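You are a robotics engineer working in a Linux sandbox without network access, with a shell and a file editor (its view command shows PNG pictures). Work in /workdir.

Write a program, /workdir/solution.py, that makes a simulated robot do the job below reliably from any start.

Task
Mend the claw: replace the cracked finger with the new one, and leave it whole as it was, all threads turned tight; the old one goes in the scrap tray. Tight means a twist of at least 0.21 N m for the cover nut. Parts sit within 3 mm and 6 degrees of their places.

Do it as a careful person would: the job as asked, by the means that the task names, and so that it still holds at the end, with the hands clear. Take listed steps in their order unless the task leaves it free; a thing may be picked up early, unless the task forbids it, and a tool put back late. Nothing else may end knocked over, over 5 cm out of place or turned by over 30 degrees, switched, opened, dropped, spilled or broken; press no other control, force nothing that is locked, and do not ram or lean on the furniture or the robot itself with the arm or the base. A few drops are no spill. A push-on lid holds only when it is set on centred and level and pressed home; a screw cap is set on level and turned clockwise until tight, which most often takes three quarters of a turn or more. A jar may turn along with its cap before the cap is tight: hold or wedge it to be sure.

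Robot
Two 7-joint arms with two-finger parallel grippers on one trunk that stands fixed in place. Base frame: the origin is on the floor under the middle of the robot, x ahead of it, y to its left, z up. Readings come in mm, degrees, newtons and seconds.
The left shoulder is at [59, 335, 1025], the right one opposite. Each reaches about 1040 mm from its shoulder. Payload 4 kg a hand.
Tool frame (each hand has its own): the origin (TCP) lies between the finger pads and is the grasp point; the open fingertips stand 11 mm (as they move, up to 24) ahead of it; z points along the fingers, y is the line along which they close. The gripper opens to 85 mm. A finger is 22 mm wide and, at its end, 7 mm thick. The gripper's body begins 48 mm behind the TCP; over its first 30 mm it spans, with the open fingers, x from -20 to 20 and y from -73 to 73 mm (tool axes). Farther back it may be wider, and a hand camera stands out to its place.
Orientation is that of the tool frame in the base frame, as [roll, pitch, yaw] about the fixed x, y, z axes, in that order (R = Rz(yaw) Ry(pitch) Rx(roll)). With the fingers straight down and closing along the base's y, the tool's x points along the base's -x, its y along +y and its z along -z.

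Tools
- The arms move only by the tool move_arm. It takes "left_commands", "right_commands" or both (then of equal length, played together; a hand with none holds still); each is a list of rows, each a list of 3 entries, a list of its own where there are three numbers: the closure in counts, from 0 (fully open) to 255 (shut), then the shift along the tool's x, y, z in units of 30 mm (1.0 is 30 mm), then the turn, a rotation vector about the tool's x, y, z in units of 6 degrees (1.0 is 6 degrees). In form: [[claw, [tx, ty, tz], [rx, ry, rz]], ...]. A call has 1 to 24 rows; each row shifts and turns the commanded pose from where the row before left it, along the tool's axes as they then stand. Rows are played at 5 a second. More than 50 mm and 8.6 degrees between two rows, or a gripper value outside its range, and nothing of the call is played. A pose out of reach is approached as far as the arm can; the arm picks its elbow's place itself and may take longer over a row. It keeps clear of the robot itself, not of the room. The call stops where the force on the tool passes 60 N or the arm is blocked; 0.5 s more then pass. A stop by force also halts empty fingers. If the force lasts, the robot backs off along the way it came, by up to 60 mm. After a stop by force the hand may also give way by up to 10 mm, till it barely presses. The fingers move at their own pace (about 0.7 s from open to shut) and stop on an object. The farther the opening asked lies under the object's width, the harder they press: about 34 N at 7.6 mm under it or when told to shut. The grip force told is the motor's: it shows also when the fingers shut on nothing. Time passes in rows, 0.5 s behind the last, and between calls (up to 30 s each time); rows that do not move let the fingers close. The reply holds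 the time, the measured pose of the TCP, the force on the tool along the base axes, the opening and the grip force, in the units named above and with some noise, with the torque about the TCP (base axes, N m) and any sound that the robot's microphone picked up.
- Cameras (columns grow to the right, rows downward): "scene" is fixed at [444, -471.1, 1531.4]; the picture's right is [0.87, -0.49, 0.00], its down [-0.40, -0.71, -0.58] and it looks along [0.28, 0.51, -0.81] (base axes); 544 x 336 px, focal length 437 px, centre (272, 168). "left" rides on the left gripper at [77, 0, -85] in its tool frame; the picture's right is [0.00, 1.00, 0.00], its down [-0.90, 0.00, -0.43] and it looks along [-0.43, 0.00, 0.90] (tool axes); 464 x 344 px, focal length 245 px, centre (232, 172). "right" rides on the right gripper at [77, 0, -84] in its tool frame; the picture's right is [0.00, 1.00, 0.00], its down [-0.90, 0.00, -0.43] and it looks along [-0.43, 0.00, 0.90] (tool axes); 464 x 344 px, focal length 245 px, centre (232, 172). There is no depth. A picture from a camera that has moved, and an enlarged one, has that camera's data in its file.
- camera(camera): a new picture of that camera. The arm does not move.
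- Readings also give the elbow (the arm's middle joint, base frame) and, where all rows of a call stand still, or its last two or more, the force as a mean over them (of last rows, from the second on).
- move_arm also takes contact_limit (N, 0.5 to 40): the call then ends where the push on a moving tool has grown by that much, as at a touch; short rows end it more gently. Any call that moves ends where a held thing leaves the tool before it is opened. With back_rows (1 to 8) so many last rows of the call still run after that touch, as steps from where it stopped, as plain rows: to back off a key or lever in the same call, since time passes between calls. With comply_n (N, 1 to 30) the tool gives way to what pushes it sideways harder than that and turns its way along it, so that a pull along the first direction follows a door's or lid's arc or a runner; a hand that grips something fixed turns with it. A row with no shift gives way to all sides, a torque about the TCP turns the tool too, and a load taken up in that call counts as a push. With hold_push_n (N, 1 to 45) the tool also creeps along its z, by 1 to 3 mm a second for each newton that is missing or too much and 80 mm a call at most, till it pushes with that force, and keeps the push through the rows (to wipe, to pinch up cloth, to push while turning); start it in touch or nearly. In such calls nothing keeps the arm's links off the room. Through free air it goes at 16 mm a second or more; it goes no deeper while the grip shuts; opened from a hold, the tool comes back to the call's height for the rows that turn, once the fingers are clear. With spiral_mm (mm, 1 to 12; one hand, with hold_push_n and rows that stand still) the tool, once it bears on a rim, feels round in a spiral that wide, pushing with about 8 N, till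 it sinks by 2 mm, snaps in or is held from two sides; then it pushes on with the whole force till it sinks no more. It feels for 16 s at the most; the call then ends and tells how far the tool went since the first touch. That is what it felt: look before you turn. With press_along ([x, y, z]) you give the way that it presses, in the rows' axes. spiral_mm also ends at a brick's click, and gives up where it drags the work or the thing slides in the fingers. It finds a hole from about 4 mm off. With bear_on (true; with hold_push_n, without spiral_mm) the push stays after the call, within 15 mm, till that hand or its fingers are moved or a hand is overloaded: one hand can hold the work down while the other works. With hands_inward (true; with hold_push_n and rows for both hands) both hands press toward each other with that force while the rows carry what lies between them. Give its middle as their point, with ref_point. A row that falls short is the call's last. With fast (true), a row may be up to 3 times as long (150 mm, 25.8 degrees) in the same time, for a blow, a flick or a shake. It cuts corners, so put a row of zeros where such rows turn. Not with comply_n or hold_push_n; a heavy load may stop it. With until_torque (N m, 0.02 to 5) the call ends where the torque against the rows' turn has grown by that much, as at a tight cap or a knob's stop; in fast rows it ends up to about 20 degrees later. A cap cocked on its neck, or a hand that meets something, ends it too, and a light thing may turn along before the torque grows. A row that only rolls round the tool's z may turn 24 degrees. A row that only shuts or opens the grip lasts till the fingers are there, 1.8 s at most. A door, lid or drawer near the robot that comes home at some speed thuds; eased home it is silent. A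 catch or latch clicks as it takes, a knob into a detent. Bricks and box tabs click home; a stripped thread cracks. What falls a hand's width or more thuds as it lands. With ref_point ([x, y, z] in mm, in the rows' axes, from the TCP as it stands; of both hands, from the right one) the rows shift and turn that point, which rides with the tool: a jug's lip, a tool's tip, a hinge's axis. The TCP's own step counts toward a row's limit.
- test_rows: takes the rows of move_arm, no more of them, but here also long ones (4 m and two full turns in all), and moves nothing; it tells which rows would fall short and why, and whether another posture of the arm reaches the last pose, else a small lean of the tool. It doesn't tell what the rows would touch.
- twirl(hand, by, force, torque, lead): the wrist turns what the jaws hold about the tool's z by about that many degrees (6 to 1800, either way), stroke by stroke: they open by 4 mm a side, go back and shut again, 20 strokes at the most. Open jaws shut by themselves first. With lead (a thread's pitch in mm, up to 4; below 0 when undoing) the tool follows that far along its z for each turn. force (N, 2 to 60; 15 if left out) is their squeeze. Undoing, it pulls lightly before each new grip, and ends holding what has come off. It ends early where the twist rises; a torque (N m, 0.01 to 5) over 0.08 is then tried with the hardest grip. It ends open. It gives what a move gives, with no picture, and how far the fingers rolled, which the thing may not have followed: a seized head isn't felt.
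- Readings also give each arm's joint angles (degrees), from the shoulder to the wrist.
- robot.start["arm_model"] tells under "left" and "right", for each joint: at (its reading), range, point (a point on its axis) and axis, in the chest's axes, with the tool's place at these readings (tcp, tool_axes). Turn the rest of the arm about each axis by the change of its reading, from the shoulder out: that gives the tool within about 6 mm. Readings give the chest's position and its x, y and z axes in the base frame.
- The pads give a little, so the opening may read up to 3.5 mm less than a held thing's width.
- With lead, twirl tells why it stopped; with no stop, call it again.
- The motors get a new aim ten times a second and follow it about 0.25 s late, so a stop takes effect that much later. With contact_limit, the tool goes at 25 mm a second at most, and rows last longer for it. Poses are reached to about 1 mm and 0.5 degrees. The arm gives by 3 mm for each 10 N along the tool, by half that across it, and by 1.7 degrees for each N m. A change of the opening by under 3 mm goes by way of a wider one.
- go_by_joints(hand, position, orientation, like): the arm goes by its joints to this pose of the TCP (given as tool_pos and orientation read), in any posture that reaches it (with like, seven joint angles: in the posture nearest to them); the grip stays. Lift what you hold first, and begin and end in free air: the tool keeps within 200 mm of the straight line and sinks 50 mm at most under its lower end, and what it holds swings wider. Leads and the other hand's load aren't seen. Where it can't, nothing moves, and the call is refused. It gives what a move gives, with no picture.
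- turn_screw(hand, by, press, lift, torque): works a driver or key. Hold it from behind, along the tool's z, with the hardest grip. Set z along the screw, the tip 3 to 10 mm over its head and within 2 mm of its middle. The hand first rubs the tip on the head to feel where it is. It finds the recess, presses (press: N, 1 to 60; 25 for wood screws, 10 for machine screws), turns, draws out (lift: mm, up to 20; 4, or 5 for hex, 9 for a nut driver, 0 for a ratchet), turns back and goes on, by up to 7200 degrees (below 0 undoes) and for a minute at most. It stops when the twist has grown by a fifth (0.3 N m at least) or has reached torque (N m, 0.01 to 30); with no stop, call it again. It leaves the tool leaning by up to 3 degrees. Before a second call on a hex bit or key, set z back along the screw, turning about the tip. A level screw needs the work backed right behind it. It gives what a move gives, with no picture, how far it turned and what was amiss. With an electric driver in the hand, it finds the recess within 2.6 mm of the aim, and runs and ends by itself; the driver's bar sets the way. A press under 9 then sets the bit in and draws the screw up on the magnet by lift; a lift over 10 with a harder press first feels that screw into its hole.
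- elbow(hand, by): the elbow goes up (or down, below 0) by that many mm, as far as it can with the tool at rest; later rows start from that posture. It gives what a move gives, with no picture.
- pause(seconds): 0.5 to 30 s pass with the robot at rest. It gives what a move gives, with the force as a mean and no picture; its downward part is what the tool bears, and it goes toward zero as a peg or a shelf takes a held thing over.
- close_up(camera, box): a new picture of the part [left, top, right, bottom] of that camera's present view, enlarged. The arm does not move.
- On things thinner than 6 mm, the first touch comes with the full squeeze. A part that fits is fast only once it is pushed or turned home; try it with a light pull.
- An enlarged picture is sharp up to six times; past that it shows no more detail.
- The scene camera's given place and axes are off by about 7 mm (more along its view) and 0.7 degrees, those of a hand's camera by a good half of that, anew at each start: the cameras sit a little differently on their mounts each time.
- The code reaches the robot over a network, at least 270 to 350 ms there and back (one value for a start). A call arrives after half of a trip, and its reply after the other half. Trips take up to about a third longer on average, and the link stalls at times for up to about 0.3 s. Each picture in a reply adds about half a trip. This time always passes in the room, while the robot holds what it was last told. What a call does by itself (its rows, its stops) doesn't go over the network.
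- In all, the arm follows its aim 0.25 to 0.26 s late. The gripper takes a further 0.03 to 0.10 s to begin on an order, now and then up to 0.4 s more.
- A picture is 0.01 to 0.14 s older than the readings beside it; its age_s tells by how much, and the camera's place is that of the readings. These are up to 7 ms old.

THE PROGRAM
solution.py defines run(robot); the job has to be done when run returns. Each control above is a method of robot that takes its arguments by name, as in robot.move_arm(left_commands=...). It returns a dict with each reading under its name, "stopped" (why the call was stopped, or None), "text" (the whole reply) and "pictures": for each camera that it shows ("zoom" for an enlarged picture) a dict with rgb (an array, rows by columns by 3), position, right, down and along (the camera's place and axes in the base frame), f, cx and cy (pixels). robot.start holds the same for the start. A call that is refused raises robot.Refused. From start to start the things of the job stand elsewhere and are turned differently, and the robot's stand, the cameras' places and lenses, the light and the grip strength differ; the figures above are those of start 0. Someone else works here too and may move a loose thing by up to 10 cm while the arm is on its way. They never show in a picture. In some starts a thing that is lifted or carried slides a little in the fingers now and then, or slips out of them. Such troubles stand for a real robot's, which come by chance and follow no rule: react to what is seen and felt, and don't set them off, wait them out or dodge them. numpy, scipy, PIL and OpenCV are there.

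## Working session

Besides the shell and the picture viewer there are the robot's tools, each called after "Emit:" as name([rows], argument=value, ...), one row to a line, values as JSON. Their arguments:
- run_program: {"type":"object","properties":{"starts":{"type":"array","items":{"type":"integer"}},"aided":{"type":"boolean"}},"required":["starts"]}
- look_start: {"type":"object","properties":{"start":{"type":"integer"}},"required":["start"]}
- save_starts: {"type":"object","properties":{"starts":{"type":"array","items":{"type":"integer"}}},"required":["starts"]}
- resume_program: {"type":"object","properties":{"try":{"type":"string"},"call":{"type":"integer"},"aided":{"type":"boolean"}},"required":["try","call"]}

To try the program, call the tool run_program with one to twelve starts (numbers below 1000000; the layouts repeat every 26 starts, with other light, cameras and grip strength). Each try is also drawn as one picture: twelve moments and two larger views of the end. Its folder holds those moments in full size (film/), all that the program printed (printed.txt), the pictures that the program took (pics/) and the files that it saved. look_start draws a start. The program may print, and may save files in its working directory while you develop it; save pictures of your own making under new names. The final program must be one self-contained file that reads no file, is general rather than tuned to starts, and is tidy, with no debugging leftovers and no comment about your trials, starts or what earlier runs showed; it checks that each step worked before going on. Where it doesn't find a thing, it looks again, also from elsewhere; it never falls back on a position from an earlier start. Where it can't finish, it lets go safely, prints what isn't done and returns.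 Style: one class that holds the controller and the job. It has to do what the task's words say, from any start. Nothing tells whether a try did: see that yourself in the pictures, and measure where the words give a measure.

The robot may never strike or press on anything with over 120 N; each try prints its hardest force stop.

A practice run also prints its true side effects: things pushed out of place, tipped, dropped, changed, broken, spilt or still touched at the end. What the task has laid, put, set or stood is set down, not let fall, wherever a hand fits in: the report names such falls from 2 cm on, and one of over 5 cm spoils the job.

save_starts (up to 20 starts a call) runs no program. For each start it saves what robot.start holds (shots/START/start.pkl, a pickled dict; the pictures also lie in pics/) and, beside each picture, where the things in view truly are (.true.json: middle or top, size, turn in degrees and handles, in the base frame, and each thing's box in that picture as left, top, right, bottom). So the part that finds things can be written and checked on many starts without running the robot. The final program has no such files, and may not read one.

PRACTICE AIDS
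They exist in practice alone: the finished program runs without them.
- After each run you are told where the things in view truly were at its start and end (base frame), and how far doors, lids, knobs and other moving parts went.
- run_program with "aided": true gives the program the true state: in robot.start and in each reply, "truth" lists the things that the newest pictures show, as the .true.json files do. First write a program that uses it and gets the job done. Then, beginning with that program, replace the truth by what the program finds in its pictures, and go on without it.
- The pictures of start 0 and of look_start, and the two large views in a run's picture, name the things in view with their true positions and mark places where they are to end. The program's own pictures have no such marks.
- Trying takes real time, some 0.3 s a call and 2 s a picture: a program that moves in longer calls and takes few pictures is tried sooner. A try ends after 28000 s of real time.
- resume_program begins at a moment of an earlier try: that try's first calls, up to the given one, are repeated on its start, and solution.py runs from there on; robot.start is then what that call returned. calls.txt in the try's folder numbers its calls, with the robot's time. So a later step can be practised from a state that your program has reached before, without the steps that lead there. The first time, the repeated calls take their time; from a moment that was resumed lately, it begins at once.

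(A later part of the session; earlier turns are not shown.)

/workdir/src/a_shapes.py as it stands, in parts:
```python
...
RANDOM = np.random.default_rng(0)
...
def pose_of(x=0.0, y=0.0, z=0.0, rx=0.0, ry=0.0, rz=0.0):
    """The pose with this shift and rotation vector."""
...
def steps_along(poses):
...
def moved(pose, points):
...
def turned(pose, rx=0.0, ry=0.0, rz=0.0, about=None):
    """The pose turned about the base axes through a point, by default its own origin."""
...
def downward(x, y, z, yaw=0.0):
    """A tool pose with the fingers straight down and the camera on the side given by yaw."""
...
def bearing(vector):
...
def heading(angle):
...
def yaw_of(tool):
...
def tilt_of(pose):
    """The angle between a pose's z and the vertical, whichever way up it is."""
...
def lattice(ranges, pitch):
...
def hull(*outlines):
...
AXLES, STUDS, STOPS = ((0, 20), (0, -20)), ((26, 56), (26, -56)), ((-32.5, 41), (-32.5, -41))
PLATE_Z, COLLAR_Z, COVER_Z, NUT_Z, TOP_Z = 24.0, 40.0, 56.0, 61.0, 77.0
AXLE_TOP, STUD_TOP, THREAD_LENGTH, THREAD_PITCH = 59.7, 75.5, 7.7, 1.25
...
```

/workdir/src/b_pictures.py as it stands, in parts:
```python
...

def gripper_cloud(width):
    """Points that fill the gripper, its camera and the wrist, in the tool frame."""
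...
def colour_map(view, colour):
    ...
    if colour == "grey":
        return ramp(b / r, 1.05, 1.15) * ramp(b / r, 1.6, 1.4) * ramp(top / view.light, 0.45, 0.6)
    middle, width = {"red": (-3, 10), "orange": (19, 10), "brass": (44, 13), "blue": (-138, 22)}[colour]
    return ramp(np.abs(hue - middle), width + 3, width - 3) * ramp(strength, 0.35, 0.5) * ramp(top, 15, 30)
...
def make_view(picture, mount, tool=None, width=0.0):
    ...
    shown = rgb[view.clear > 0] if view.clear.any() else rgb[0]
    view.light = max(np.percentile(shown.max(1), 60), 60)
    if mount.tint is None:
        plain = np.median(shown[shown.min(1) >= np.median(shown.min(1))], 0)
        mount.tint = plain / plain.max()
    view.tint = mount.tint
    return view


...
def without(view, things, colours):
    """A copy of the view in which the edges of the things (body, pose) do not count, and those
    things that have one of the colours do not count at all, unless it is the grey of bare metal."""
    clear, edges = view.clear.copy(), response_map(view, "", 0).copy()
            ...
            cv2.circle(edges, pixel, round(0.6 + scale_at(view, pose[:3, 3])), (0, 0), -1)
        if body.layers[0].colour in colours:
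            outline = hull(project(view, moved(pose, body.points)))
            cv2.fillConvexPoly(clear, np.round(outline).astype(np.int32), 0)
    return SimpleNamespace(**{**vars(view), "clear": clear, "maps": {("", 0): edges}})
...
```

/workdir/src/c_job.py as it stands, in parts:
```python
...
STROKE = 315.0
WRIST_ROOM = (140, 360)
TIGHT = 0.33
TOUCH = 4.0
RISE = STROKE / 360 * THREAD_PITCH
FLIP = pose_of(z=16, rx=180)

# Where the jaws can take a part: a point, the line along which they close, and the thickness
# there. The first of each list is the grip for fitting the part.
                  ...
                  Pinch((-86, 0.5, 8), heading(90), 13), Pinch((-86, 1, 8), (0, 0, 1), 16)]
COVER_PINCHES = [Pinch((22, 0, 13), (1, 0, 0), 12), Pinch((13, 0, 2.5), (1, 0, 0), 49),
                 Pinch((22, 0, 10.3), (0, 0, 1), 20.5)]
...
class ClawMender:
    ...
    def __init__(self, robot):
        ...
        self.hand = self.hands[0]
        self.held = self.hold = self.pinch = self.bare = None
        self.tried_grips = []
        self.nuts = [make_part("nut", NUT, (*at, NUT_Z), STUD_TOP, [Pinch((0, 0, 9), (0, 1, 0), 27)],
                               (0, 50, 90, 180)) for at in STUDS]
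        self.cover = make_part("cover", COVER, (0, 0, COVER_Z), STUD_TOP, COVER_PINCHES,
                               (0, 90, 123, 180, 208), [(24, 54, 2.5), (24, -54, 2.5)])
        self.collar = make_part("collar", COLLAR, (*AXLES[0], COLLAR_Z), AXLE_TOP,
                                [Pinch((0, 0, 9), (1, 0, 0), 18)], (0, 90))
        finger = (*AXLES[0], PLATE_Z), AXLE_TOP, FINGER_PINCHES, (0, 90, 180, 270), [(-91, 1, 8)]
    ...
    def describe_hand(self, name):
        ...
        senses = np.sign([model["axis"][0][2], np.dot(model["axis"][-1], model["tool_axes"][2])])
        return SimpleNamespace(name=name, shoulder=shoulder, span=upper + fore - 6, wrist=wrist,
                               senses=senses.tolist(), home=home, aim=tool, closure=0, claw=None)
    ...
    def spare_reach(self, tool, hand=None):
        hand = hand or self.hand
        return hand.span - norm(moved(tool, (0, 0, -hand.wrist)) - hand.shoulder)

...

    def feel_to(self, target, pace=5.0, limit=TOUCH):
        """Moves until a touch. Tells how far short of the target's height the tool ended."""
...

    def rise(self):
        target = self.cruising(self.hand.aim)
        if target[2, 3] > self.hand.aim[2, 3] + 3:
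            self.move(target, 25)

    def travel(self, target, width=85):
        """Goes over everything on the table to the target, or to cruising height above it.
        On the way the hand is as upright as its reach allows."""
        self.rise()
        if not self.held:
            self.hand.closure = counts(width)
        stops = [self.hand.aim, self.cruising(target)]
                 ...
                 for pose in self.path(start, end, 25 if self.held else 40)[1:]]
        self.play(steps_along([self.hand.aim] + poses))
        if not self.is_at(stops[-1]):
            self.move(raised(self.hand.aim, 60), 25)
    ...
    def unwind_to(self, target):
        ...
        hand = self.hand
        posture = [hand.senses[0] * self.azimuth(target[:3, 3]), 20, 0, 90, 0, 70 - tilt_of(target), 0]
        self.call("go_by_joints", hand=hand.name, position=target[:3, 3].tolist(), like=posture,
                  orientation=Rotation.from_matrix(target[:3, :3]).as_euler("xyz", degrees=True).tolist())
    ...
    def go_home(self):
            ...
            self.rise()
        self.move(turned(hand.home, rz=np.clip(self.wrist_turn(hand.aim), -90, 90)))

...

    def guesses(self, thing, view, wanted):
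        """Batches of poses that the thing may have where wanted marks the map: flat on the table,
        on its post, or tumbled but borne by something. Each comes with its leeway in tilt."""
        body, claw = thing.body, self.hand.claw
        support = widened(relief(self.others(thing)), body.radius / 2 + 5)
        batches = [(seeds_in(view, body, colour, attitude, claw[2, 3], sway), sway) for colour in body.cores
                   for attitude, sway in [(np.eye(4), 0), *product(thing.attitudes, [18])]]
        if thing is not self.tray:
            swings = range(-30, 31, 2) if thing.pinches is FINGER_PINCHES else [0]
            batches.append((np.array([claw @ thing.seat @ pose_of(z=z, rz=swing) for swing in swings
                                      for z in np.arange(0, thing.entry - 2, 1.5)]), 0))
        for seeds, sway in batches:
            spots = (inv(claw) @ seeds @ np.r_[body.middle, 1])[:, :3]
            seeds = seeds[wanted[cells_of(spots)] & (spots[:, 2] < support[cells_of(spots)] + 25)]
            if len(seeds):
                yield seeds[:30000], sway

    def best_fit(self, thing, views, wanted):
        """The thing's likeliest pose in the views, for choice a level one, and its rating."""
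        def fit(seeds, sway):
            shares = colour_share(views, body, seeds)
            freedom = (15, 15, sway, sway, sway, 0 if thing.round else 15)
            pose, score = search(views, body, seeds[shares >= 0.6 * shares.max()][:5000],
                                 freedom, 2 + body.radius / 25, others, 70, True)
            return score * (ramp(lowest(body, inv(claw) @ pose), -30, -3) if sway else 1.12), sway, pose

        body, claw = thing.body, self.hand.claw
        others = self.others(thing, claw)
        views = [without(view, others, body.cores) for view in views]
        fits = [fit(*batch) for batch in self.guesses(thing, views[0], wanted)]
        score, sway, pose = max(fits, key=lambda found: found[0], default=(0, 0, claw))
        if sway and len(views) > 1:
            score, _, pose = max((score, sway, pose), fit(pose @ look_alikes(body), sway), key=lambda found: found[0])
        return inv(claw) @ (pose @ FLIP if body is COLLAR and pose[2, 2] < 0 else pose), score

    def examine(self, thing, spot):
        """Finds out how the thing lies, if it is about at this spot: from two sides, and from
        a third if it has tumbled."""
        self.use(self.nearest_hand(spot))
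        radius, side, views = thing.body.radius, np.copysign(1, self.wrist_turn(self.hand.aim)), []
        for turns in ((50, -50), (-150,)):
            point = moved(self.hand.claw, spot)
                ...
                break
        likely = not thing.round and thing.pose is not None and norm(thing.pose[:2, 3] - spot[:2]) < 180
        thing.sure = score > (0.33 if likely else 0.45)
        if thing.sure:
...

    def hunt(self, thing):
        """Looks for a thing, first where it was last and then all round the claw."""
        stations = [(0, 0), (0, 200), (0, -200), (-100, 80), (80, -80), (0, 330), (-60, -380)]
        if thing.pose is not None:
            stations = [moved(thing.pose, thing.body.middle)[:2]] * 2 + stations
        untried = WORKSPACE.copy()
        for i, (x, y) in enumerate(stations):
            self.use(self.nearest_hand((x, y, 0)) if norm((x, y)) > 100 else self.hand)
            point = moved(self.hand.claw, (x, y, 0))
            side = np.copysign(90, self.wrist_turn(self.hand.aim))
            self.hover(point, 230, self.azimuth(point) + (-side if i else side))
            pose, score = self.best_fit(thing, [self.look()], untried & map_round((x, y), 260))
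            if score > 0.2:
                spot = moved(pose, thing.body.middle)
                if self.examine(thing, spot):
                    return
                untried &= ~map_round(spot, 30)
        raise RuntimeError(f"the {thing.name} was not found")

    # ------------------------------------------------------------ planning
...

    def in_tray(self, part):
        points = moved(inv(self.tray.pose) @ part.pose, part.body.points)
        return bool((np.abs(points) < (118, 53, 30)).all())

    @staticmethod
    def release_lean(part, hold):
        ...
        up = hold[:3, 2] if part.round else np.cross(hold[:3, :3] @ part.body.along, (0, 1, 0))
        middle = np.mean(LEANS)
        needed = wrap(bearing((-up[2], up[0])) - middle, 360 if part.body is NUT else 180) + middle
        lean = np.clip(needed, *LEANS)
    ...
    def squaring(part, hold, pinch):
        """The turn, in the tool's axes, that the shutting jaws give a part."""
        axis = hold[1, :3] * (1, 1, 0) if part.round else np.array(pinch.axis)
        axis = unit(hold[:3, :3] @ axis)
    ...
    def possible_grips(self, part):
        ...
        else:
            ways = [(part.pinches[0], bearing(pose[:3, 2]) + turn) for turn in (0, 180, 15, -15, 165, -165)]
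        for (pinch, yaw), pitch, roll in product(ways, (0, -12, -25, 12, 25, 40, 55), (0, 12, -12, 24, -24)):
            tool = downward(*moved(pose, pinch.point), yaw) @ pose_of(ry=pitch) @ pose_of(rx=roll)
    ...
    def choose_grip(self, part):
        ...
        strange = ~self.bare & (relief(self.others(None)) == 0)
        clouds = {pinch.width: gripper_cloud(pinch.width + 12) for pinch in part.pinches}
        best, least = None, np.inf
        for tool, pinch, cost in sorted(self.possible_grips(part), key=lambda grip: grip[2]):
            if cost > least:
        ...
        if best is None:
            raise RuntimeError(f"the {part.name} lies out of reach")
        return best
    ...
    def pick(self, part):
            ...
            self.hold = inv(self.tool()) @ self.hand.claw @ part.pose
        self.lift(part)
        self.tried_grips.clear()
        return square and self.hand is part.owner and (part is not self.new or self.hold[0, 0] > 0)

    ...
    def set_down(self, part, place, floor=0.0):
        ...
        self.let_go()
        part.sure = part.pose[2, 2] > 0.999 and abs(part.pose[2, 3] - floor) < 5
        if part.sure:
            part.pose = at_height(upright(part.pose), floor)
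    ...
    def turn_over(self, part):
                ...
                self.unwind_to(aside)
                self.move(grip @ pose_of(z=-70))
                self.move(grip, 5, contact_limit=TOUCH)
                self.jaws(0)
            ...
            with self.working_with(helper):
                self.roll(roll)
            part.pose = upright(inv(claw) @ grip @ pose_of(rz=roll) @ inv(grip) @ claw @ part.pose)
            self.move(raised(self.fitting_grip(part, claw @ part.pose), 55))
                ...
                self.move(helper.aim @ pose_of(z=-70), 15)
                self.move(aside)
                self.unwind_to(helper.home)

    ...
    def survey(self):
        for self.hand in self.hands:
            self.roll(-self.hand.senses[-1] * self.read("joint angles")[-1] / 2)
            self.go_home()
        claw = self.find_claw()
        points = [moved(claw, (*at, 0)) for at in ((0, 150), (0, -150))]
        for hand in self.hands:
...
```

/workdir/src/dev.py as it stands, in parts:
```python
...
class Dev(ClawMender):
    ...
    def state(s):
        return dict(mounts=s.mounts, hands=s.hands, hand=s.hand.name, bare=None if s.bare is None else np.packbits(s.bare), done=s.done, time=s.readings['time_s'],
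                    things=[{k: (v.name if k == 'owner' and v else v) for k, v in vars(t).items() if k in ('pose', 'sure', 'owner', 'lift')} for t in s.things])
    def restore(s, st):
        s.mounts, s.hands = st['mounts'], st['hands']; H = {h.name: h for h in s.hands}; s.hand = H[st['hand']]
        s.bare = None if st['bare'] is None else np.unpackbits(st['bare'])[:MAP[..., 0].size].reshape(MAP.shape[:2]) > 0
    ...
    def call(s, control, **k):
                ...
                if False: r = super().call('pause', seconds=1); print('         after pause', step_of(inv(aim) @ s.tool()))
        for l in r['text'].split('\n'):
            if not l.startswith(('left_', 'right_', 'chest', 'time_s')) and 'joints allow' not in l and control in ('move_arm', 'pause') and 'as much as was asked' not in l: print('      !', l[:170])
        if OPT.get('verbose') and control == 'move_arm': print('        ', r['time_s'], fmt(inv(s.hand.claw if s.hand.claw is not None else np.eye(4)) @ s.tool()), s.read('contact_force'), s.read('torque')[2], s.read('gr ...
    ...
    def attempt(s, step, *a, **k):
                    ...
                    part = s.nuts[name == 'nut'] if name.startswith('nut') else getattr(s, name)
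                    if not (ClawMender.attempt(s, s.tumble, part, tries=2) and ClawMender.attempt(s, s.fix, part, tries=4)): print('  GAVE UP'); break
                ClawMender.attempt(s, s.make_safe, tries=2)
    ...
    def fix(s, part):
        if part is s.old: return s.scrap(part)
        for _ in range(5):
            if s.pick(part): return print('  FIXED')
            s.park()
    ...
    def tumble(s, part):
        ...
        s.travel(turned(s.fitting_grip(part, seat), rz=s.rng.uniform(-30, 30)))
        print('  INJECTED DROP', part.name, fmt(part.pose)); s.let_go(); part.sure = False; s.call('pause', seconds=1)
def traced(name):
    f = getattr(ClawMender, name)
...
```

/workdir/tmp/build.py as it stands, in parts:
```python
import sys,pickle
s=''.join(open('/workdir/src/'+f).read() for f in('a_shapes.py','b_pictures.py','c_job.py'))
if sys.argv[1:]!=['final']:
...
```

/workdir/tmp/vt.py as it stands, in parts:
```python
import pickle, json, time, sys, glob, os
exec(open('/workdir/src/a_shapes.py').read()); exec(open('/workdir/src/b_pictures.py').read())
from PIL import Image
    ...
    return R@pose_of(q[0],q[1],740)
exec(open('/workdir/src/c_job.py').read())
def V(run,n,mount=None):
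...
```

View /workdir/tmp/v.png

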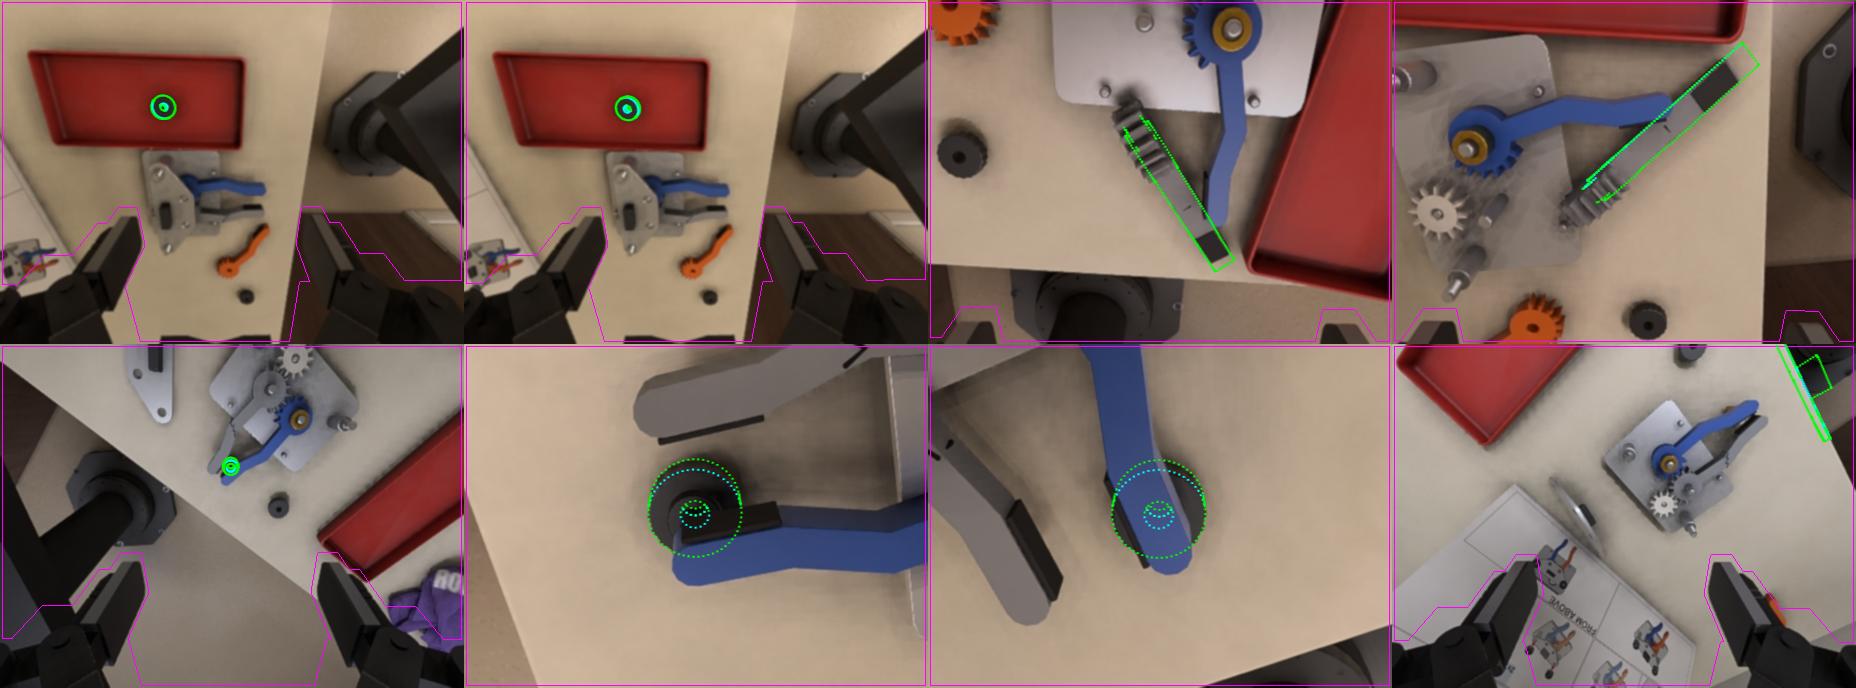

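```bash
cd /workdir && python - <<'E'
import sys; sys.path.insert(0,'/workdir/tmp')
from ed import *
edit('b_pictures.py','''        return ramp(b / r, 1.05, 1.15) * ramp(b / r, 1.6, 1.4) * ramp(top / view.light, 0.45, 0.6)
''','''        bluish = ramp(b / r, 1.05, 1.15) * ramp(b / r, 1.6, 1.4) * ramp(top / view.light, 0.45, 0.6)
        shaded = ramp(b / r, 0.93, 1.02) * ramp(strength, 0.25, 0.15) * ramp(abs(top / view.light - 0.58), 0.25, 0.18)
        return np.maximum(bluish, 0.8 * shaded)
''',
'''    view.light = max(np.percentile(shown.max(1), 60), 60)
    if mount.tint is None:
        plain = np.median(shown[shown.min(1) >= np.median(shown.min(1))], 0)
        mount.tint = plain / plain.max()
    view.tint = mount.tint
''','''    if mount.tint is None:
        plain = np.median(shown[shown.min(1) >= np.median(shown.min(1))], 0)
        mount.tint = plain / plain.max()
    lightness = shown.max(1) + 0.6 * np.ptp(shown / mount.tint, axis=1)
    view.tint, view.light = mount.tint, max(np.percentile(lightness, 60), 60)
''',
'''    """A copy of the view in which the edges of the things (body, pose) do not count, and those
    things that have one of the colours do not count at all, unless it is the grey of bare metal."""''',
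'''    """A copy of the view in which the edges of the things (body, pose) do not count, and their
    layers of one of these colours do not count at all, unless it is the grey of bare metal."""''',
'''        if body.layers[0].colour in colours:
            outline = hull(project(view, moved(pose, body.points)))
''','''        alike = np.isin(body.colours, list(colours)) & (body.colours != "grey")
        if alike.any():
            outline = hull(project(view, moved(pose, body.points[alike])))
''')
redo('c_job.py','guesses','''    def guesses(self, thing, view, wanted):
        """Batches of poses that the thing may have where wanted marks the map: flat on the table
        or in the tray, on its post, or tumbled but borne by something. Each has a leeway in tilt."""
        body, claw = thing.body, self.hand.claw
        support = widened(relief(self.others(thing)), body.radius / 2 + 5)
        lies = [*product([np.eye(4), FLIP][:1 + (body is NUT)], [0]), *product(thing.attitudes, [18])]
        batches = [(inv(claw) @ seeds_in(view, body, colour, attitude, claw[2, 3], sway), sway)
                   for colour in body.cores for attitude, sway in lies]
        if thing is not self.tray:
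            swings = range(-30, 31, 2) if thing.pinches is FINGER_PINCHES else [0]
            batches.append((np.array([thing.seat @ pose_of(z=z, rz=swing) for swing in swings
                                      for z in np.arange(0, thing.entry - 2, 1.5)]), 0))
        for seeds, sway in batches:
            spots = (seeds @ np.r_[body.middle, 1])[:, :3]
            seeds[:, 2, 3] += self.floor_under(thing, spots)
            seeds = seeds[wanted[cells_of(spots)] & (spots[:, 2] < support[cells_of(spots)] + 25)]
            if len(seeds):
                yield claw @ seeds[:30000], sway

    def floor_under(self, thing, points):
        """The height on which a thing at these points lies: the table's or the tray's floor."""
        if thing is self.tray:
            return 0.0
        return TRAY_FLOOR * (np.abs(moved(inv(self.tray.pose), points)[..., :2]) < (118, 53)).all(-1)
''')
redo('c_job.py','best_fit','''    def best_fit(self, thing, views, wanted):
        """The thing's likeliest pose in the views and its rating. A level pose is preferred;
        one that is sunk into the floor or mostly out of sight is doubted."""
        def fit(seeds, sway):
            shares = colour_share(views, body, seeds)
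            freedom = (15, 15, sway, sway, sway, 0 if thing.round else 15)
            pose, score = search(views, body, seeds[shares >= 0.6 * shares.max()][:5000],
                                 freedom, 2 + body.radius / 25, others, 70, True)
            points = moved(inv(claw) @ pose, body.points)
            sunk = self.floor_under(thing, points.mean(0)) - points[:, 2].min()
            seen = max(len(uncovered(view, body, pose, others)) / len(uncovered(view, body, pose)) for view in views)
            trust = ramp(sunk, 30 / len(views), 2) * ramp(seen, 0, 0.6) * (1 if sway else 1.12)
            return Fit(score * trust, sway, pose)

        body, claw = thing.body, self.hand.claw
        others = self.others(thing, claw)
        views = [without(view, others, body.cores) for view in views]
        fits = [Fit(0, 0, claw)] + [fit(*batch) for batch in self.guesses(thing, views[0], wanted)]
        best = max(fits, key=lambda found: found.score)
        if best.sway and len(views) > 1:
            best = max(best, fit(best.pose @ look_alikes(body), best.sway), key=lambda found: found.score)
        pose = inv(claw) @ best.pose
        return pose @ FLIP if body is COLLAR and pose[2, 2] < 0 else pose, best.score
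''')
redo('c_job.py','in_tray','''    def in_tray(self, part):
        points = moved(part.pose, part.body.points)
        return self.floor_under(part, points).all() and points[:, 2].max() < 30
''')
redo('c_job.py','hunt','''    def hunt(self, thing):
        """Looks for a thing, first where it was last and then all round the claw."""
        stations = [(0, 0), (0, 200), (0, -200), (-100, 80), (80, -80), (0, 330), (-60, -380)]
        if thing.pose is not None:
            stations = [moved(thing.pose, thing.body.middle)[:2]] * 3 + stations
        untried = WORKSPACE.copy()
        for i, (x, y) in enumerate(stations):
            self.use(self.nearest_hand((x, y, 0)) if norm((x, y)) > 100 else self.hand)
            point = moved(self.hand.claw, (x, y, 0))
            side = np.copysign(RANDOM.uniform(70, 110), self.wrist_turn(self.hand.aim))
            self.hover(point, 230, self.azimuth(point) + side * (1, -1, 0.1)[i % 3])
            pose, score = self.best_fit(thing, [self.look()], untried & map_round((x, y), 260))
            if score > (0.12 if thing is self.collar else 0.2):
                spot = moved(pose, thing.body.middle)
                if self.examine(thing, spot):
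                    return
                untried &= ~map_round(spot, 20 + thing.body.radius / 2)
        raise RuntimeError(f"the {thing.name} was not found")
''')
redo('c_job.py','rise','''    def rise(self):
        """Goes up to cruising height. A hand that leans does so gently, drawing back first if empty."""
        for way in (pose_of(z=-25), None):
            target, leaning = self.cruising(self.hand.aim), tilt_of(self.hand.aim) > 8
            if target[2, 3] < self.hand.aim[2, 3] + 3:
                return
            if way is None:
                self.move(target, 25, **{"contact_limit": 30} if leaning else {})
            elif leaning and not self.held:
                self.move(self.hand.aim @ way, 25, contact_limit=15)
''')
redo('c_job.py','rise','''    def rise(self):
        """Goes up to cruising height. An empty hand that leans first draws back along its fingers."""
        hand = self.hand
        if self.cruising(hand.aim)[2, 3] > hand.aim[2, 3] + 3:
            if tilt_of(hand.aim) > 8 and not self.held:
                self.move(hand.aim @ pose_of(z=-28), 5, contact_limit=15)
            self.move(self.cruising(hand.aim), 25 if tilt_of(hand.aim) < 8 else 8)
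''')
edit('c_job.py','''# Where the jaws can take''','''Fit = namedtuple("Fit", "score sway pose")

# Where the jaws can take''',
'''        likely = not thing.round and thing.pose is not None and norm(thing.pose[:2, 3] - spot[:2]) < 180
''','''        likely = thing.body is not NUT and thing.pose is not None and norm(thing.pose[:2, 3] - spot[:2]) < 250
''',
'''        self.lift(part)
        self.tried_grips.clear()
''','''        part.sure = square
        self.lift(part)
        self.tried_grips.clear()
''',
'''        part.sure = part.pose[2, 2] > 0.999 and abs(part.pose[2, 3] - floor) < 5
''','''        part.sure = part.sure and part.pose[2, 2] > 0.999 and abs(part.pose[2, 3] - floor) < 5
''')
E
python tmp/t11.py 021_start22:61,62:nut1 021_start22:57,58:nut1 021_start19:105,106:old 021_start7:67,68:nut1 021_start5:151:cover 021_start5:59,60:nut0 021_start19:34,35:collar 021_start7:84,85:nut1 021_start7:78,79:nut1 021_start22:74,75:nut1
```

```text
021_start22:61,62:nut1 0.70 [  25. -122.   12.] y-1 t0 [(array([-90., 221.,   8.]), 20, 0), (array([  27., -123.,   12.]), -24, 0)] 10s
021_start22:57,58:nut1 0.70 [ -52. -100.   12.] y-96 t0 [(array([-90., 221.,   8.]), 20, 0), (array([ -51., -101.,   12.]), -25, 0)] 11s
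021_start19:105,106:old 0.33 [-78.   7.  21.] y-143 t101 [(array([-92.,  -4.,  26.]), -57, 90)] 13s
021_start7:67,68:nut1 0.56 [-100.  -19.    8.] y-74 t180 [(array([-77., 112.,   8.]), 22, 0), (array([-98., -18.,   8.]), 61, 180)] 11s
021_start5:151:cover 0.57 [122. -25.  38.] y-46 t114 [(array([128., -22.,  18.]), 166, 122)] 12s
021_start5:59,60:nut0 0.22 [28.  5. 54.] y-83 t63 [(array([-306.,  522., -732.]), -33, 0), (array([ 27., -55.,  69.]), 0, 0)] 12s
021_start19:34,35:collar 0.38 [  22. -158.   13.] y173 t90 [(array([  22., -158.,   13.]), 83, 90), (array([  1., -20.,  48.]), 0, 0)] 7s
021_start7:84,85:nut1 0.55 [ 17. -12.  81.] y68 t19 [(array([-77., 112.,   8.]), 22, 0), (array([ 18., -11.,  85.]), 93, 179)] 11s
021_start7:78,79:nut1 0.62 [ 29. -40.  64.] y-50 t5 [(array([-77., 112.,   8.]), 22, 0), (array([ 29., -39.,  69.]), -37, 179)] 10s
021_start22:74,75:nut1 0.13 [-54.  21.  20.] y-8 t78 [(array([-90., 221.,   8.]), 20, 0), (array([  27., -123.,   12.]), -24, 0)] 8s
```

```bash
cd /workdir && cat > tmp/s1.py <<'E'
c = s.hand.claw
def rep(t): print('  ', t, s.hand.name, s.read('joint angles').round(), 'elbow', moved(inv(c), s.read('elbow')).round(), 'sh', moved(inv(c), s.hand.shoulder).round()[:2], s.readings['time_s'])
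def up():
    r = s.call('elbow', hand=s.hand.name, by=150); rep('up')
for h in s.hands:
    with s.working_with(h): rep('home')
hand = s.hand; helper, = (o for o in s.hands if o is not hand)
spot = min((moved(c, (-60, y, 140)) for y in (-150, 150)), key=lambda spot: abs(norm(spot - helper.shoulder) - 800))
outward = bearing(spot - helper.shoulder); s.go_home()
level = downward(*(spot - 40 * heading(outward)), outward) @ pose_of(ry=90) @ pose_of(z=-12); aside = level @ pose_of(40, 0, -70, ry=-5)
try:
  with s.working_with(helper):
    s.unwind_to(aside); rep('aside'); print(s.last['text'][-200:]); up(); print(s.last['text'][-200:])
    s.move(level @ pose_of(z=-70)); rep('level')
    for i in range(3): s.roll(30); rep('roll')
    s.roll(-180); rep('roll'); s.roll(90); s.move(aside); s.unwind_to(helper.home); rep('home')
except Exception as e: print(e)
if hand.name == 'left':
  for useup in (1, 0):
    try:
        g = c @ downward(-28, 66, 130, -83)
        s.travel(g); rep('upright')
        for a in (15, 30, 42, 55)[:4 if useup else 2]:
            if useup: up()
            s.move(g @ pose_of(ry=a)); rep('lean %d' % a)
        if useup: up()
        s.move(g); rep('upright')
    except Exception as e: print(e)
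E
python tmp/build.py err=5 "script='/workdir/tmp/s1.py'" until=1 && echo ok
```

```text
ok
```

Emit:
run_program(starts=[22,19], aided=true)

```text
start 22: the program ran to its end; ended at 107 s after 44 calls; force stops 0; side effects: none; picture: runs/022_start22/film.png
truly, at the start (base frame, mm): blue finger middle [399.0, -551.0, 772.0], turned -135.0 degrees; new finger middle [614.0, -467.0, 748.0], turned -20.0 degrees; brass collar middle [428.0, -584.0, 788.0], turned -135.0 degrees; claw cover middle [452.0, -579.0, 807.0], turned -135.0 degrees; cover nut middle [501.0, -549.0, 809.0], turned -135.0 degrees; cover nut middle [421.0, -628.0, 809.0], turned -135.0 degrees; cracked finger middle [425.0, -528.0, 772.0], turned -135.0 degrees; scrap top [386.0, -692.0, 744.0], turned 44.0 degrees; door lever middle [644.0, 24.0, 1021.0], turned to -0.0 degrees (shut 0.0, open 40.0); door middle [440.0, 228.0, 999.0], turned to 0.0 degrees (shut 0.0, open 100.0); scrap tray middle [386.0, -692.0, 752.0], turned 44.0 degrees
truly, at the end (base frame, mm): pinion middle [482.0, -581.0, 772.0], turned -120.0 degrees; blue finger middle [399.0, -551.0, 772.0], turned -135.0 degrees; new finger middle [614.0, -467.0, 748.0], turned -20.0 degrees; brass collar middle [428.0, -584.0, 788.0], turned -135.0 degrees; claw cover middle [452.0, -579.0, 807.0], turned -135.0 degrees; cover nut middle [501.0, -549.0, 809.0], turned -135.0 degrees; cover nut middle [421.0, -628.0, 809.0], turned -135.0 degrees; cracked finger middle [425.0, -528.0, 772.0], turned -135.0 degrees; scrap top [386.0, -692.0, 744.0], turned 44.0 degrees; door middle [440.0, 228.0, 999.0], turned to 0.0 degrees (shut 0.0, open 100.0); scrap tray middle [386.0, -692.0, 752.0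], turned 44.0 degrees; door lever middle [644.0, 24.0, 1021.0], turned to -0.0 degrees (shut 0.0, open 40.0)
truly, parts that move: door lever turns from 0 (shut) to 40 (open) degrees: -0 at the start, -0 to -0 on the way, -0 at the end; door turns from 0 (shut) to 100 (open) degrees: 0 at the start, 0 to 0 on the way, 0 at the end

start 19: the program ran to its end; ended at 134 s after 60 calls; force stops 0; side effects: none; picture: runs/022_start19/film.png
truly, at the start (base frame, mm): pinion middle [581.0, 411.0, 772.0], turned -30.0 degrees; blue finger middle [551.0, 329.0, 772.0], turned -45.0 degrees; new finger middle [485.0, 505.0, 748.0], turned 175.0 degrees; claw cover middle [579.0, 381.0, 807.0], turned -45.0 degrees; cover nut middle [549.0, 430.0, 809.0], turned -45.0 degrees; cover nut middle [628.0, 351.0, 809.0], turned -45.0 degrees; cracked finger middle [528.0, 355.0, 772.0], turned -45.0 degrees; scrap top [634.0, 259.0, 744.0], turned 126.0 degrees; leaflet middle [789.0, 642.0, 873.0], turned -53.0 degrees
truly, at the end (base frame, mm): pinion middle [581.0, 411.0, 772.0], turned -30.0 degrees; blue finger middle [551.0, 329.0, 772.0], turned -45.0 degrees; new finger middle [485.0, 505.0, 748.0], turned 175.0 degrees; claw cover middle [579.0, 381.0, 807.0], turned -45.0 degrees; cover nut middle [549.0, 430.0, 809.0], turned -45.0 degrees; cover nut middle [628.0, 351.0, 809.0], turned -45.0 degrees; cracked finger middle [528.0, 355.0, 772.0], turned -45.0 degrees; scrap top [634.0, 259.0, 744.0], turned 126.0 degrees; scrap tray middle [634.0, 259.0, 752.0], turned 126.0 degrees; leaflet middle [789.0, 642.0, 873.0], turned -53.0 degrees
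truly, parts that move: door lever turns from 0 (shut) to 40 (open) degrees: -0 at the start, -0 to -0 on the way, -0 at the end
```

```bash
cd /workdir && for s in 22 19; do grep -v "look\|search\|^left_\|^right_\|^chest" runs/022_start$s/log.txt | sed 's/  */ /g; s/\.\( \|]\)/\1/g' | cut -c1-140; done
```

```text
== step 1 t 0.0
 find_claw r t7 -> (434.8 -566.0 745.2 y-45.1 t0.0) cpu 1.0
 height_at r t27 -> 84.34
 measure_claw r t36 (442.4 -568.3 739.8 y-44.9 t0.0) [ 3.5 -0.8 -8.4 0.3 0.5 0.2]
 examine r tray t48 -> 1.0 (46.4 -126.4 0.0 y-1.2 t0.0) w 85.1 TRUE off [ 0.1 -1.5 -0.3] y 179 t 0
 examine r new finger t65 -> 1.0 (28.8 230.9 0.0 y114.9 t0.0) w 85.1 TRUE off [-0.3 -1.8 0.2] y 115 t 0
 home left [65 6 23 99 -2 76 70] elbow [-859 355 702] sh [-905 372] 65.2
 home right [-38 52 -54 70 41 77 24] elbow [-110 -68 547] sh [-436 -106] 65.2
 aside left [ 32 68 -42 105 4 -68 37] elbow [-526 457 445] sh [-905 372] 84.5

 up left [ 55 58 -5 106 1 -69 4] elbow [-552 307 512] sh [-905 372] 86.8

 level left [ 55 67 -5 103 2 -80 4] elbow [-523 301 449] sh [-905 372] 88.1
 roll left [ 63 67 6 104 -1 -80 24] elbow [-535 252 450] sh [-905 372] 89.4
 roll left [ 71 68 18 104 -4 -80 44] elbow [-552 200 440] sh [-905 372] 90.6
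 roll left [ 78 71 29 104 -7 -78 64] elbow [-567 152 424] sh [-905 372] 92.0
 roll left [ 33 76 -38 102 13 -76 -55] elbow [-505 454 389] sh [-905 372] 95.2
 home left [39 6 -7 98 1 75 -0] elbow [-859 377 702] sh [-905 372] 106.8
Not done: find the claw, the tray and the new finger; take the first nut off; take the second nut off; take the cover off; take the collar o
== step 1 t 0.0
 find_claw r t7 -> (572.6 371.6 721.3 y44.8 t0.0) cpu 1.0
 height_at l t26 -> 73.66
 measure_claw l t36 (569.4 371.6 739.9 y45.1 t0.0) [ 0.8 -2.2 3 -0.2 -0.6 -0.3]
 examine l tray t47 -> 1.0 (-35.0 -124.6 0.0 y-9.4 t0.0) w 84.6 TRUE off [ 1.1 0.2 -0.4] y 171 t 0
 examine l new finger t64 -> 1.0 (3.5 124.6 0.0 y-139.9 t0.0) w 84.6 TRUE off [0.7 1.2 0.1] y -140 t 0
 home left [-50 35 -43 95 26 61 -73] elbow [-153 357 634] sh [-387 336] 64.1
 home right [ 6 5 7 99 -1 75 92] elbow [-825 -165 703] sh [-862 -136] 64.1
 aside right [ 5 79 -59 120 7 -78 58] elbow [-544 -405 370] sh [-862 -136] 83.4
 up right [ 35 57 -12 120 2 -82 10] elbow [-506 -204 516] sh [-862 -136] 86.2
ight_joint angles: [34.8, 57.1, -12.2, 120.5, 1.5, -81.6, 10.3]
 level right [ 35 67 -11 117 4 -93 10] elbow [-475 -206 450] sh [-862 -136] 87.3
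 roll right [ 27 70 -22 117 8 -92 -9] elbow [-482 -260 431] sh [-862 -136] 88.7
 roll right [ 20 74 -32 117 13 -90 -28] elbow [-494 -314 404] sh [-862 -136] 89.9
 roll right [ 13 80 -43 116 16 -88 -46] elbow [-509 -362 364] sh [-862 -136] 91.2
 roll right [ 60 69 21 118 -7 -92 70] elbow [-478 -37 437] sh [-862 -136] 94.1
 home right [-8 6 -8 99 1 75 -0] elbow [-838 -174 704] sh [-862 -136] 106.1
 upright left [-46 47 -63 100 47 64 6] elbow [-84 341 576] sh [-387 336] 110.2
 up left [-24 33 -22 100 16 50 32] elbow [-177 255 639] sh [-387 336] 112.8
 lean 15 left [-40 30 -32 111 7 33 46] elbow [-177 318 650] sh [-387 336] 114.2
 up left [-35 29 -24 111 -1 33 53] elbow [-190 300 655] sh [-387 336] 115.7
 lean 30 left [-57 34 -42 119 -12 19 72] elbow [-164 387 637] sh [-387 336] 117.0
 up left [-46 29 -25 120 -38 24 97] elbow [-184 340 655] sh [-387 336] 119.0
 lean 42 left [-68 40 -47 125 -50 14 118] elbow [-142 445 610] sh [-387 336] 120.3
 up left [-49 32 -18 125 -75 31 140] elbow [-169 350 641] sh [-387 336] 122.6
 lean 55 left [-65 44 -32 128 -86 33 163] elbow [-123 437 595] sh [-387 336] 123.9
 up left [-56 40 -18 128 -88 43 164] elbow [-122 381 606] sh [-387 336] 125.5
 upright left [ 13 33 32 102 -22 51 67] elbow [-261 141 636] sh [-387 336] 128.3
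 upright left [ 12 33 32 102 -22 51 67] elbow [-261 141 636] sh [-387 336] 129.3
 lean 15 left [ -1 27 22 112 -36 40 86] elbow [-244 200 657] sh [-387 336] 130.6
 lean 30 left [-29 27 -3 121 -56 32 114] elbow [-208 285 660] sh [-387 336] 132.0
 upright left [ 11 32 30 102 -20 51 66] elbow [-256 144 641] sh [-387 336] 133.8
Not done: find the claw, the tray and the new finger; take the first nut off; take the second nut off; take the cover off; take the collar o
```

```bash
cd /workdir; python - <<'E'
import sys; sys.path.insert(0,'/workdir/tmp')
from ed import *
edit('c_job.py','''WRIST_ROOM = (140, 360)
''','''WRIST_ROOM = (140, 360)
ELBOW_ROOM = 475
ELBOW_SWING = (0.6, 0.6, 0.3, 6, 6, 1.5)
''',
'''        self.held = self.hold = self.pinch = self.bare = None
''','''        self.held = self.hold = self.pinch = self.bare = self.sighted = None
''',
'span=upper + fore - 6, wrist=wrist,','upper=upper, fore=fore, wrist=wrist,',
'return hand.span - norm(','return hand.upper + hand.fore - 6 - norm(',
'''    def feel_to(self''','''    def sweep(self, poses):
        """Moves through the poses in free air. Where the elbow nears the end of the table,
        it does so in short stretches and draws the elbow in by raising it."""
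        def room():
            return 250 if self.sighted is None else ELBOW_ROOM - moved(inv(self.sighted), self.read("elbow"))[1]

        steps = steps_along(poses)
        while len(steps):
            if room() < 80:
                self.call("elbow", hand=self.hand.name, by=150)
            count = max(1, np.searchsorted(np.cumsum(np.abs(steps) @ ELBOW_SWING), room()))
            self.play(steps[:count])
            steps = steps[count:]

    def sweep_to(self, target):
        self.sweep(self.path(self.hand.aim, target))

    def feel_to(self''',
'        self.play(steps_along([self.hand.aim] + poses))\n','        self.sweep([self.hand.aim] + poses)\n',
'''        posture = [hand.senses[0] * self.azimuth(target[:3, 3]), 20, 0, 90, 0, 70 - tilt_of(target), 0]
''','''        wrist = moved(target, (0, 0, -hand.wrist)) - hand.shoulder
        cosine = (wrist @ wrist - hand.upper ** 2 - hand.fore ** 2) / (2 * hand.upper * hand.fore)
        bend = float(np.degrees(np.arccos(np.clip(cosine, -1, 1))))
        stoop = bearing((wrist[2], norm(wrist[:2]))) - bearing(hand.upper * heading(0) + hand.fore * heading(bend))
        posture = [hand.senses[0] * bearing(wrist), stoop, 0, bend, 0, 180 - tilt_of(target) - stoop - bend, 0]
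''',
'        self.move(turned(hand.home, rz=np.clip(','        self.sweep_to(turned(hand.home, rz=np.clip(',
'''        claw = self.find_claw()
''','''        claw = self.sighted = self.find_claw()
''',
'                self.move(grip @ pose_of(z=-70))\n','                self.sweep_to(grip @ pose_of(z=-70))\n',
'                self.roll(roll)\n','                self.sweep([pose_of(rz=angle) for angle in np.linspace(0, roll, 13)])\n',
'                self.move(aside)\n','                self.sweep_to(aside)\n',
# round parts: end-on pinch
'''        self.nuts = [make_part("nut", NUT, (*at, NUT_Z), STUD_TOP, [Pinch((0, 0, 9), (0, 1, 0), 27)],
                               (0, 50, 90, 180)) for at in STUDS]
''','''        self.nuts = [make_part("nut", NUT, (*at, NUT_Z), STUD_TOP, NUT_PINCHES, (0, 50, 90, 180)) for at in STUDS]
''',
'''AXLE_TOP,
                                [Pinch((0, 0, 9), (1, 0, 0), 18)], (0, 90))''','''AXLE_TOP, COLLAR_PINCHES, (0, 90))''',
'''COVER_PINCHES = [''','''NUT_PINCHES = [Pinch((0, 0, 9), (0, 1, 0), 27), Pinch((0, 0, 8), (0, 0, 1), 16)]
COLLAR_PINCHES = [Pinch((0, 0, 9), (1, 0, 0), 18), Pinch((0, 0, 8), (0, 0, 1), 16)]
COVER_PINCHES = [''',
'''if part.round else np.array(pinch.axis)''','''if part.round and not pinch.axis[2] else np.array(pinch.axis)''',
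'''            ways = [(part.pinches[0], bearing(pose[:3, 2]) + turn) for turn in (0, 180, 15, -15, 165, -165)]
''','''            ways = [(part.pinches[quarter % 2], bearing(pose[:3, 2]) + 90 * quarter + turn)
                    for quarter in range(4) for turn in (0, 15, -15, 30, -30)]
''',
'''        clouds = {pinch.width: gripper_cloud(pinch.width + 12) for pinch in part.pinches}
        best, least = None, np.inf
''','''        clouds = {pinch.width: np.vstack([gripper_cloud(pinch.width + 12), pad_cloud(pinch.width + 6)])
                  for pinch in part.pinches}
        best, least = None, 400
''',
'''            raise RuntimeError(f"the {part.name} lies out of reach")''','''            part.sure = False
            raise RuntimeError(f"the fingers cannot get at the {part.name}")''')
edit('a_shapes.py','''def gripper_cloud(''','''def pad_cloud(width):
    """Points on the faces of the two pads, in the tool frame."""
    return np.vstack([lattice(((-11, 11), (y, y), tip_depth(width) - np.array([38, 0])), 3)
                      for y in (-width / 2, width / 2)])


def gripper_cloud(''')
edit('dev.py','''        for l in r['text'].split''','''        if s.sighted is not None and 'left_elbow' in r:
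            v = moved(inv(s.sighted), r['left_elbow'])[1]
            if v > getattr(s, 'vmax', 400) + 10: s.vmax = v; print('      ELBOW', round(v), r['time_s'], control)
        if control == 'go_by_joints': print('      JOINTS', s.read('joint angles').round(), np.round(k['like']))
        for l in r['text'].split''', "control in ('move_arm', 'pause')","control in ('move_arm', 'pause', 'go_by_joints')",
"dict(mounts=s.mounts,","dict(sighted=s.sighted, mounts=s.mounts,","s.mounts, s.hands = st['mounts'], st['hands'];","s.sighted = st['sighted']; s.mounts, s.hands = st['mounts'], st['hands'];")
E
sed -i "s/s.hand = H\[st\['hand'\]\]$/s.hand = H[st['hand']]; [vars(h).update(upper=420,fore=314) for h in s.hands]/" tmp/vt.py; cat tmp/t10.py; grep -n "release_lean" src/c_job.py
```

```text
exec(open('/workdir/tmp/vt.py').read())
from scipy.spatial import ConvexHull
def fmt(p): return '(%.1f %.1f %.1f y%.1f t%.1f)' % (*p[:3, 3], yaw_of(p), tilt_of(p))
# rest attitudes
for nm,b in (('cover',COVER),('finger',NEW_FINGER)):
    com=b.bulk.mean(0); h=[moved(p:=pose_of(0,0,0,*a*b.along),com)[2]-lowest(b,p) for a in range(360)]
    print(nm,b.along,com,[(a,round(h[a],1)) for a in range(360) if h[a]<h[a-1] and h[a]<=h[(a+1)%360]])
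for r,ns,nm,att in (('015_start3',(72,73),'new',None),('015_start7',(61,62),'old',None),('015_start1',(26,27),'nut',None),('015_start3',(41,42),'cover',151),('015_start3',(41,42),'cover',-123),('015_start3',(41,42),'cover',123),('015_start3',(41,42),'cover',209),('015_start3',(48,49),'collar',None)):
    vs=[V(r,n) for n in ns]; s=ctl(vs[-1].d['state']); t=s.nuts[1] if nm=='nut' else getattr(s,nm); c=vs[0].claw; n=[0]
    def call(*a,**k): n[0]+=1; return {'text':''}
    s.call=call
    t.pose,sc=s.best_fit(t,vs,map_round(moved(inv(c),vs[0].d['point']),t.body.radius+30))
    if att: t.pose=t.pose@pose_of(ry=att); t.pose=raised(t.pose,-lowest(t.body,t.pose))
    t0=time.time(); g,p=s.choose_grip(t); print(nm,att,'%.2f'%sc,fmt(inv(c)@g),p,'askew',s.squaring(t,inv(g)@c@t.pose,p),n,'%.1fs'%(time.time()-t0))
481:    def release_lean(part, hold):
532:            cost = (0.3 * abs(pitch) + 0.3 * abs(roll) + 60 * askew + self.release_lean(part, hold)[1]
571:        lean = self.release_lean(part, self.hold)[0]
599:        tool = downward(0, 0, 0) @ pose_of(ry=self.release_lean(finger, self.hold)[0])
704:        self.travel(downward(*spot, outward) @ pose_of(ry=self.release_lean(part, self.hold)[0]))Traceback (most recent call last):
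  File "<stdin>", line 69, in <module>
  File "/workdir/tmp/ed.py", line 4, in edit
    assert s.count(a)==1,(s.count(a),a); s=s.replace(a,b)
           ^^^^^^^^^^^^^
AssertionError: (0, 'def gripper_cloud(')
```

```bash
cd /workdir && python - <<'E'
import sys; sys.path.insert(0,'/workdir/tmp')
from ed import *
edit('b_pictures.py','''def gripper_cloud(''','''def pad_cloud(width):
    """Points on the faces of the two pads, in the tool frame."""
    return np.vstack([lattice(((-11, 11), (y, y), tip_depth(width) - np.array([38, 0])), 3)
                      for y in (-width / 2, width / 2)])


def gripper_cloud(''')
edit('c_job.py','''        middle = np.mean(LEANS)
''','''        if abs(up[1]) > 0.7:
            return 0, 90
        middle = np.mean(LEANS)
''')
edit('dev.py','''        for l in r['text'].split''','''        if s.sighted is not None and 'left_elbow' in r:
            v = moved(inv(s.sighted), r['left_elbow'])[1]
            if v > getattr(s, 'vmax', 400) + 10: s.vmax = v; print('      ELBOW', round(v), r['time_s'], control)
        if control == 'go_by_joints': print('      JOINTS', s.read('joint angles').round(), np.round(k['like']))
        for l in r['text'].split''', "control in ('move_arm', 'pause')","control in ('move_arm', 'pause', 'go_by_joints')",
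"dict(mounts=s.mounts,","dict(sighted=s.sighted, mounts=s.mounts,","s.mounts, s.hands = st['mounts'], st['hands'];","s.sighted = st['sighted']; s.mounts, s.hands = st['mounts'], st['hands'];")
E
cat > tmp/t10.py <<'E'
exec(open('/workdir/tmp/vt.py').read().replace("exec(open('/workdir/src/c_job.py').read())","exec(open('/workdir/src/c_job.py').read().replace('        if best is None:','        print(\"cost\",round(least),end=\" \")\\n        if best is None:'))"))
def fmt(p): return '(%.1f %.1f %.1f y%.1f t%.1f)' % (*p[:3, 3], yaw_of(p), tilt_of(p))
for a in sys.argv[1:]:
    r,ns,name=a.split(':'); vs=[V(r,int(n)) for n in ns.split(',')]; s=ctl(vs[-1].d['state']); t=s.nuts[int(name[3:])] if name.startswith('nut') else getattr(s,name); c=vs[0].claw; n=[0]
    def call(*a,**k): n[0]+=1; return {'text':''}
    s.call=call
    t.pose,sc=s.best_fit(t,vs,map_round(moved(inv(c),vs[0].d['point']),t.body.radius+30))
    t0=time.time()
    try: g,p=s.choose_grip(t); print(a,'%.2f'%sc,fmt(inv(c)@g),p.width,'askew',s.squaring(t,inv(g)@c@t.pose,p),n,'%.1fs'%(time.time()-t0))
    except RuntimeError as e: print(a,e)
E
python tmp/t10.py 021_start5:104,103,102:collar 021_start22:57,58:nut1 021_start7:67,68:nut1 021_start19:34,35:collar 021_start19:105,106:old 021_start7:78,79:nut1 021_start7:107,108:cover
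```

```text
cost 288 021_start5:104,103,102:collar 0.60 (-87.8 -1.2 30.1 y-99.0 t12.0) 16 askew [  9.74   0.   -28.56] [3] 4.0s
cost 59 021_start22:57,58:nut1 0.70 (-56.5 -104.8 34.3 y1.3 t16.9) 27 askew [11.47 -0.    2.49] [8] 4.9s
cost 132 021_start7:67,68:nut1 0.58 (-95.6 -20.9 28.5 y-30.2 t12.0) 27 askew [ 0. -0.  0.] [8] 0.9s
cost 39 021_start19:34,35:collar 0.40 (23.3 -147.3 33.7 y83.5 t25.0) 18 askew [ 0.  0. -0.] [2] 0.2s
cost 19 021_start19:105,106:old 0.13 (-59.7 15.1 75.0 y34.1 t12.0) 14 askew [-0.  0.  0.] [1] 0.1s
cost 13 021_start7:78,79:nut1 0.62 (28.5 -39.5 86.9 y-60.2 t0.0) 27 askew [ 0.18  0.   -0.01] [1] 0.3s
cost 337 021_start7:107,108:cover 0.42 (5.4 -23.2 84.9 y67.4 t24.0) 20.5 askew [ 7.16  0.   -0.  ] [1] 0.3s
```

```bash
cd /workdir && sed -i 's/best, least = None, 400/best, least = None, 800/' src/c_job.py && python - <<'E'
import sys; sys.path.insert(0,'/workdir/tmp')
from ed import *
edit('dev.py','''        if part is s.old: return s.scrap(part)
''','''        if part is s.old: return s.scrap(part)
        if part.round: s.put_on(part); s.rise(); return print('  FIXED')
''', '''print('  GAVE UP'); break''', '''print('  GAVE UP'); return False''')
E
python tmp/build.py "tumble={22:{1:[('new',4)],3:[('nut',5)]},19:{5:[('collar',7)]},7:{3:[('nut',7)]},24:{2:[('nut0',8)]}}" seed=3 err=4
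```

```text
(no output)
```

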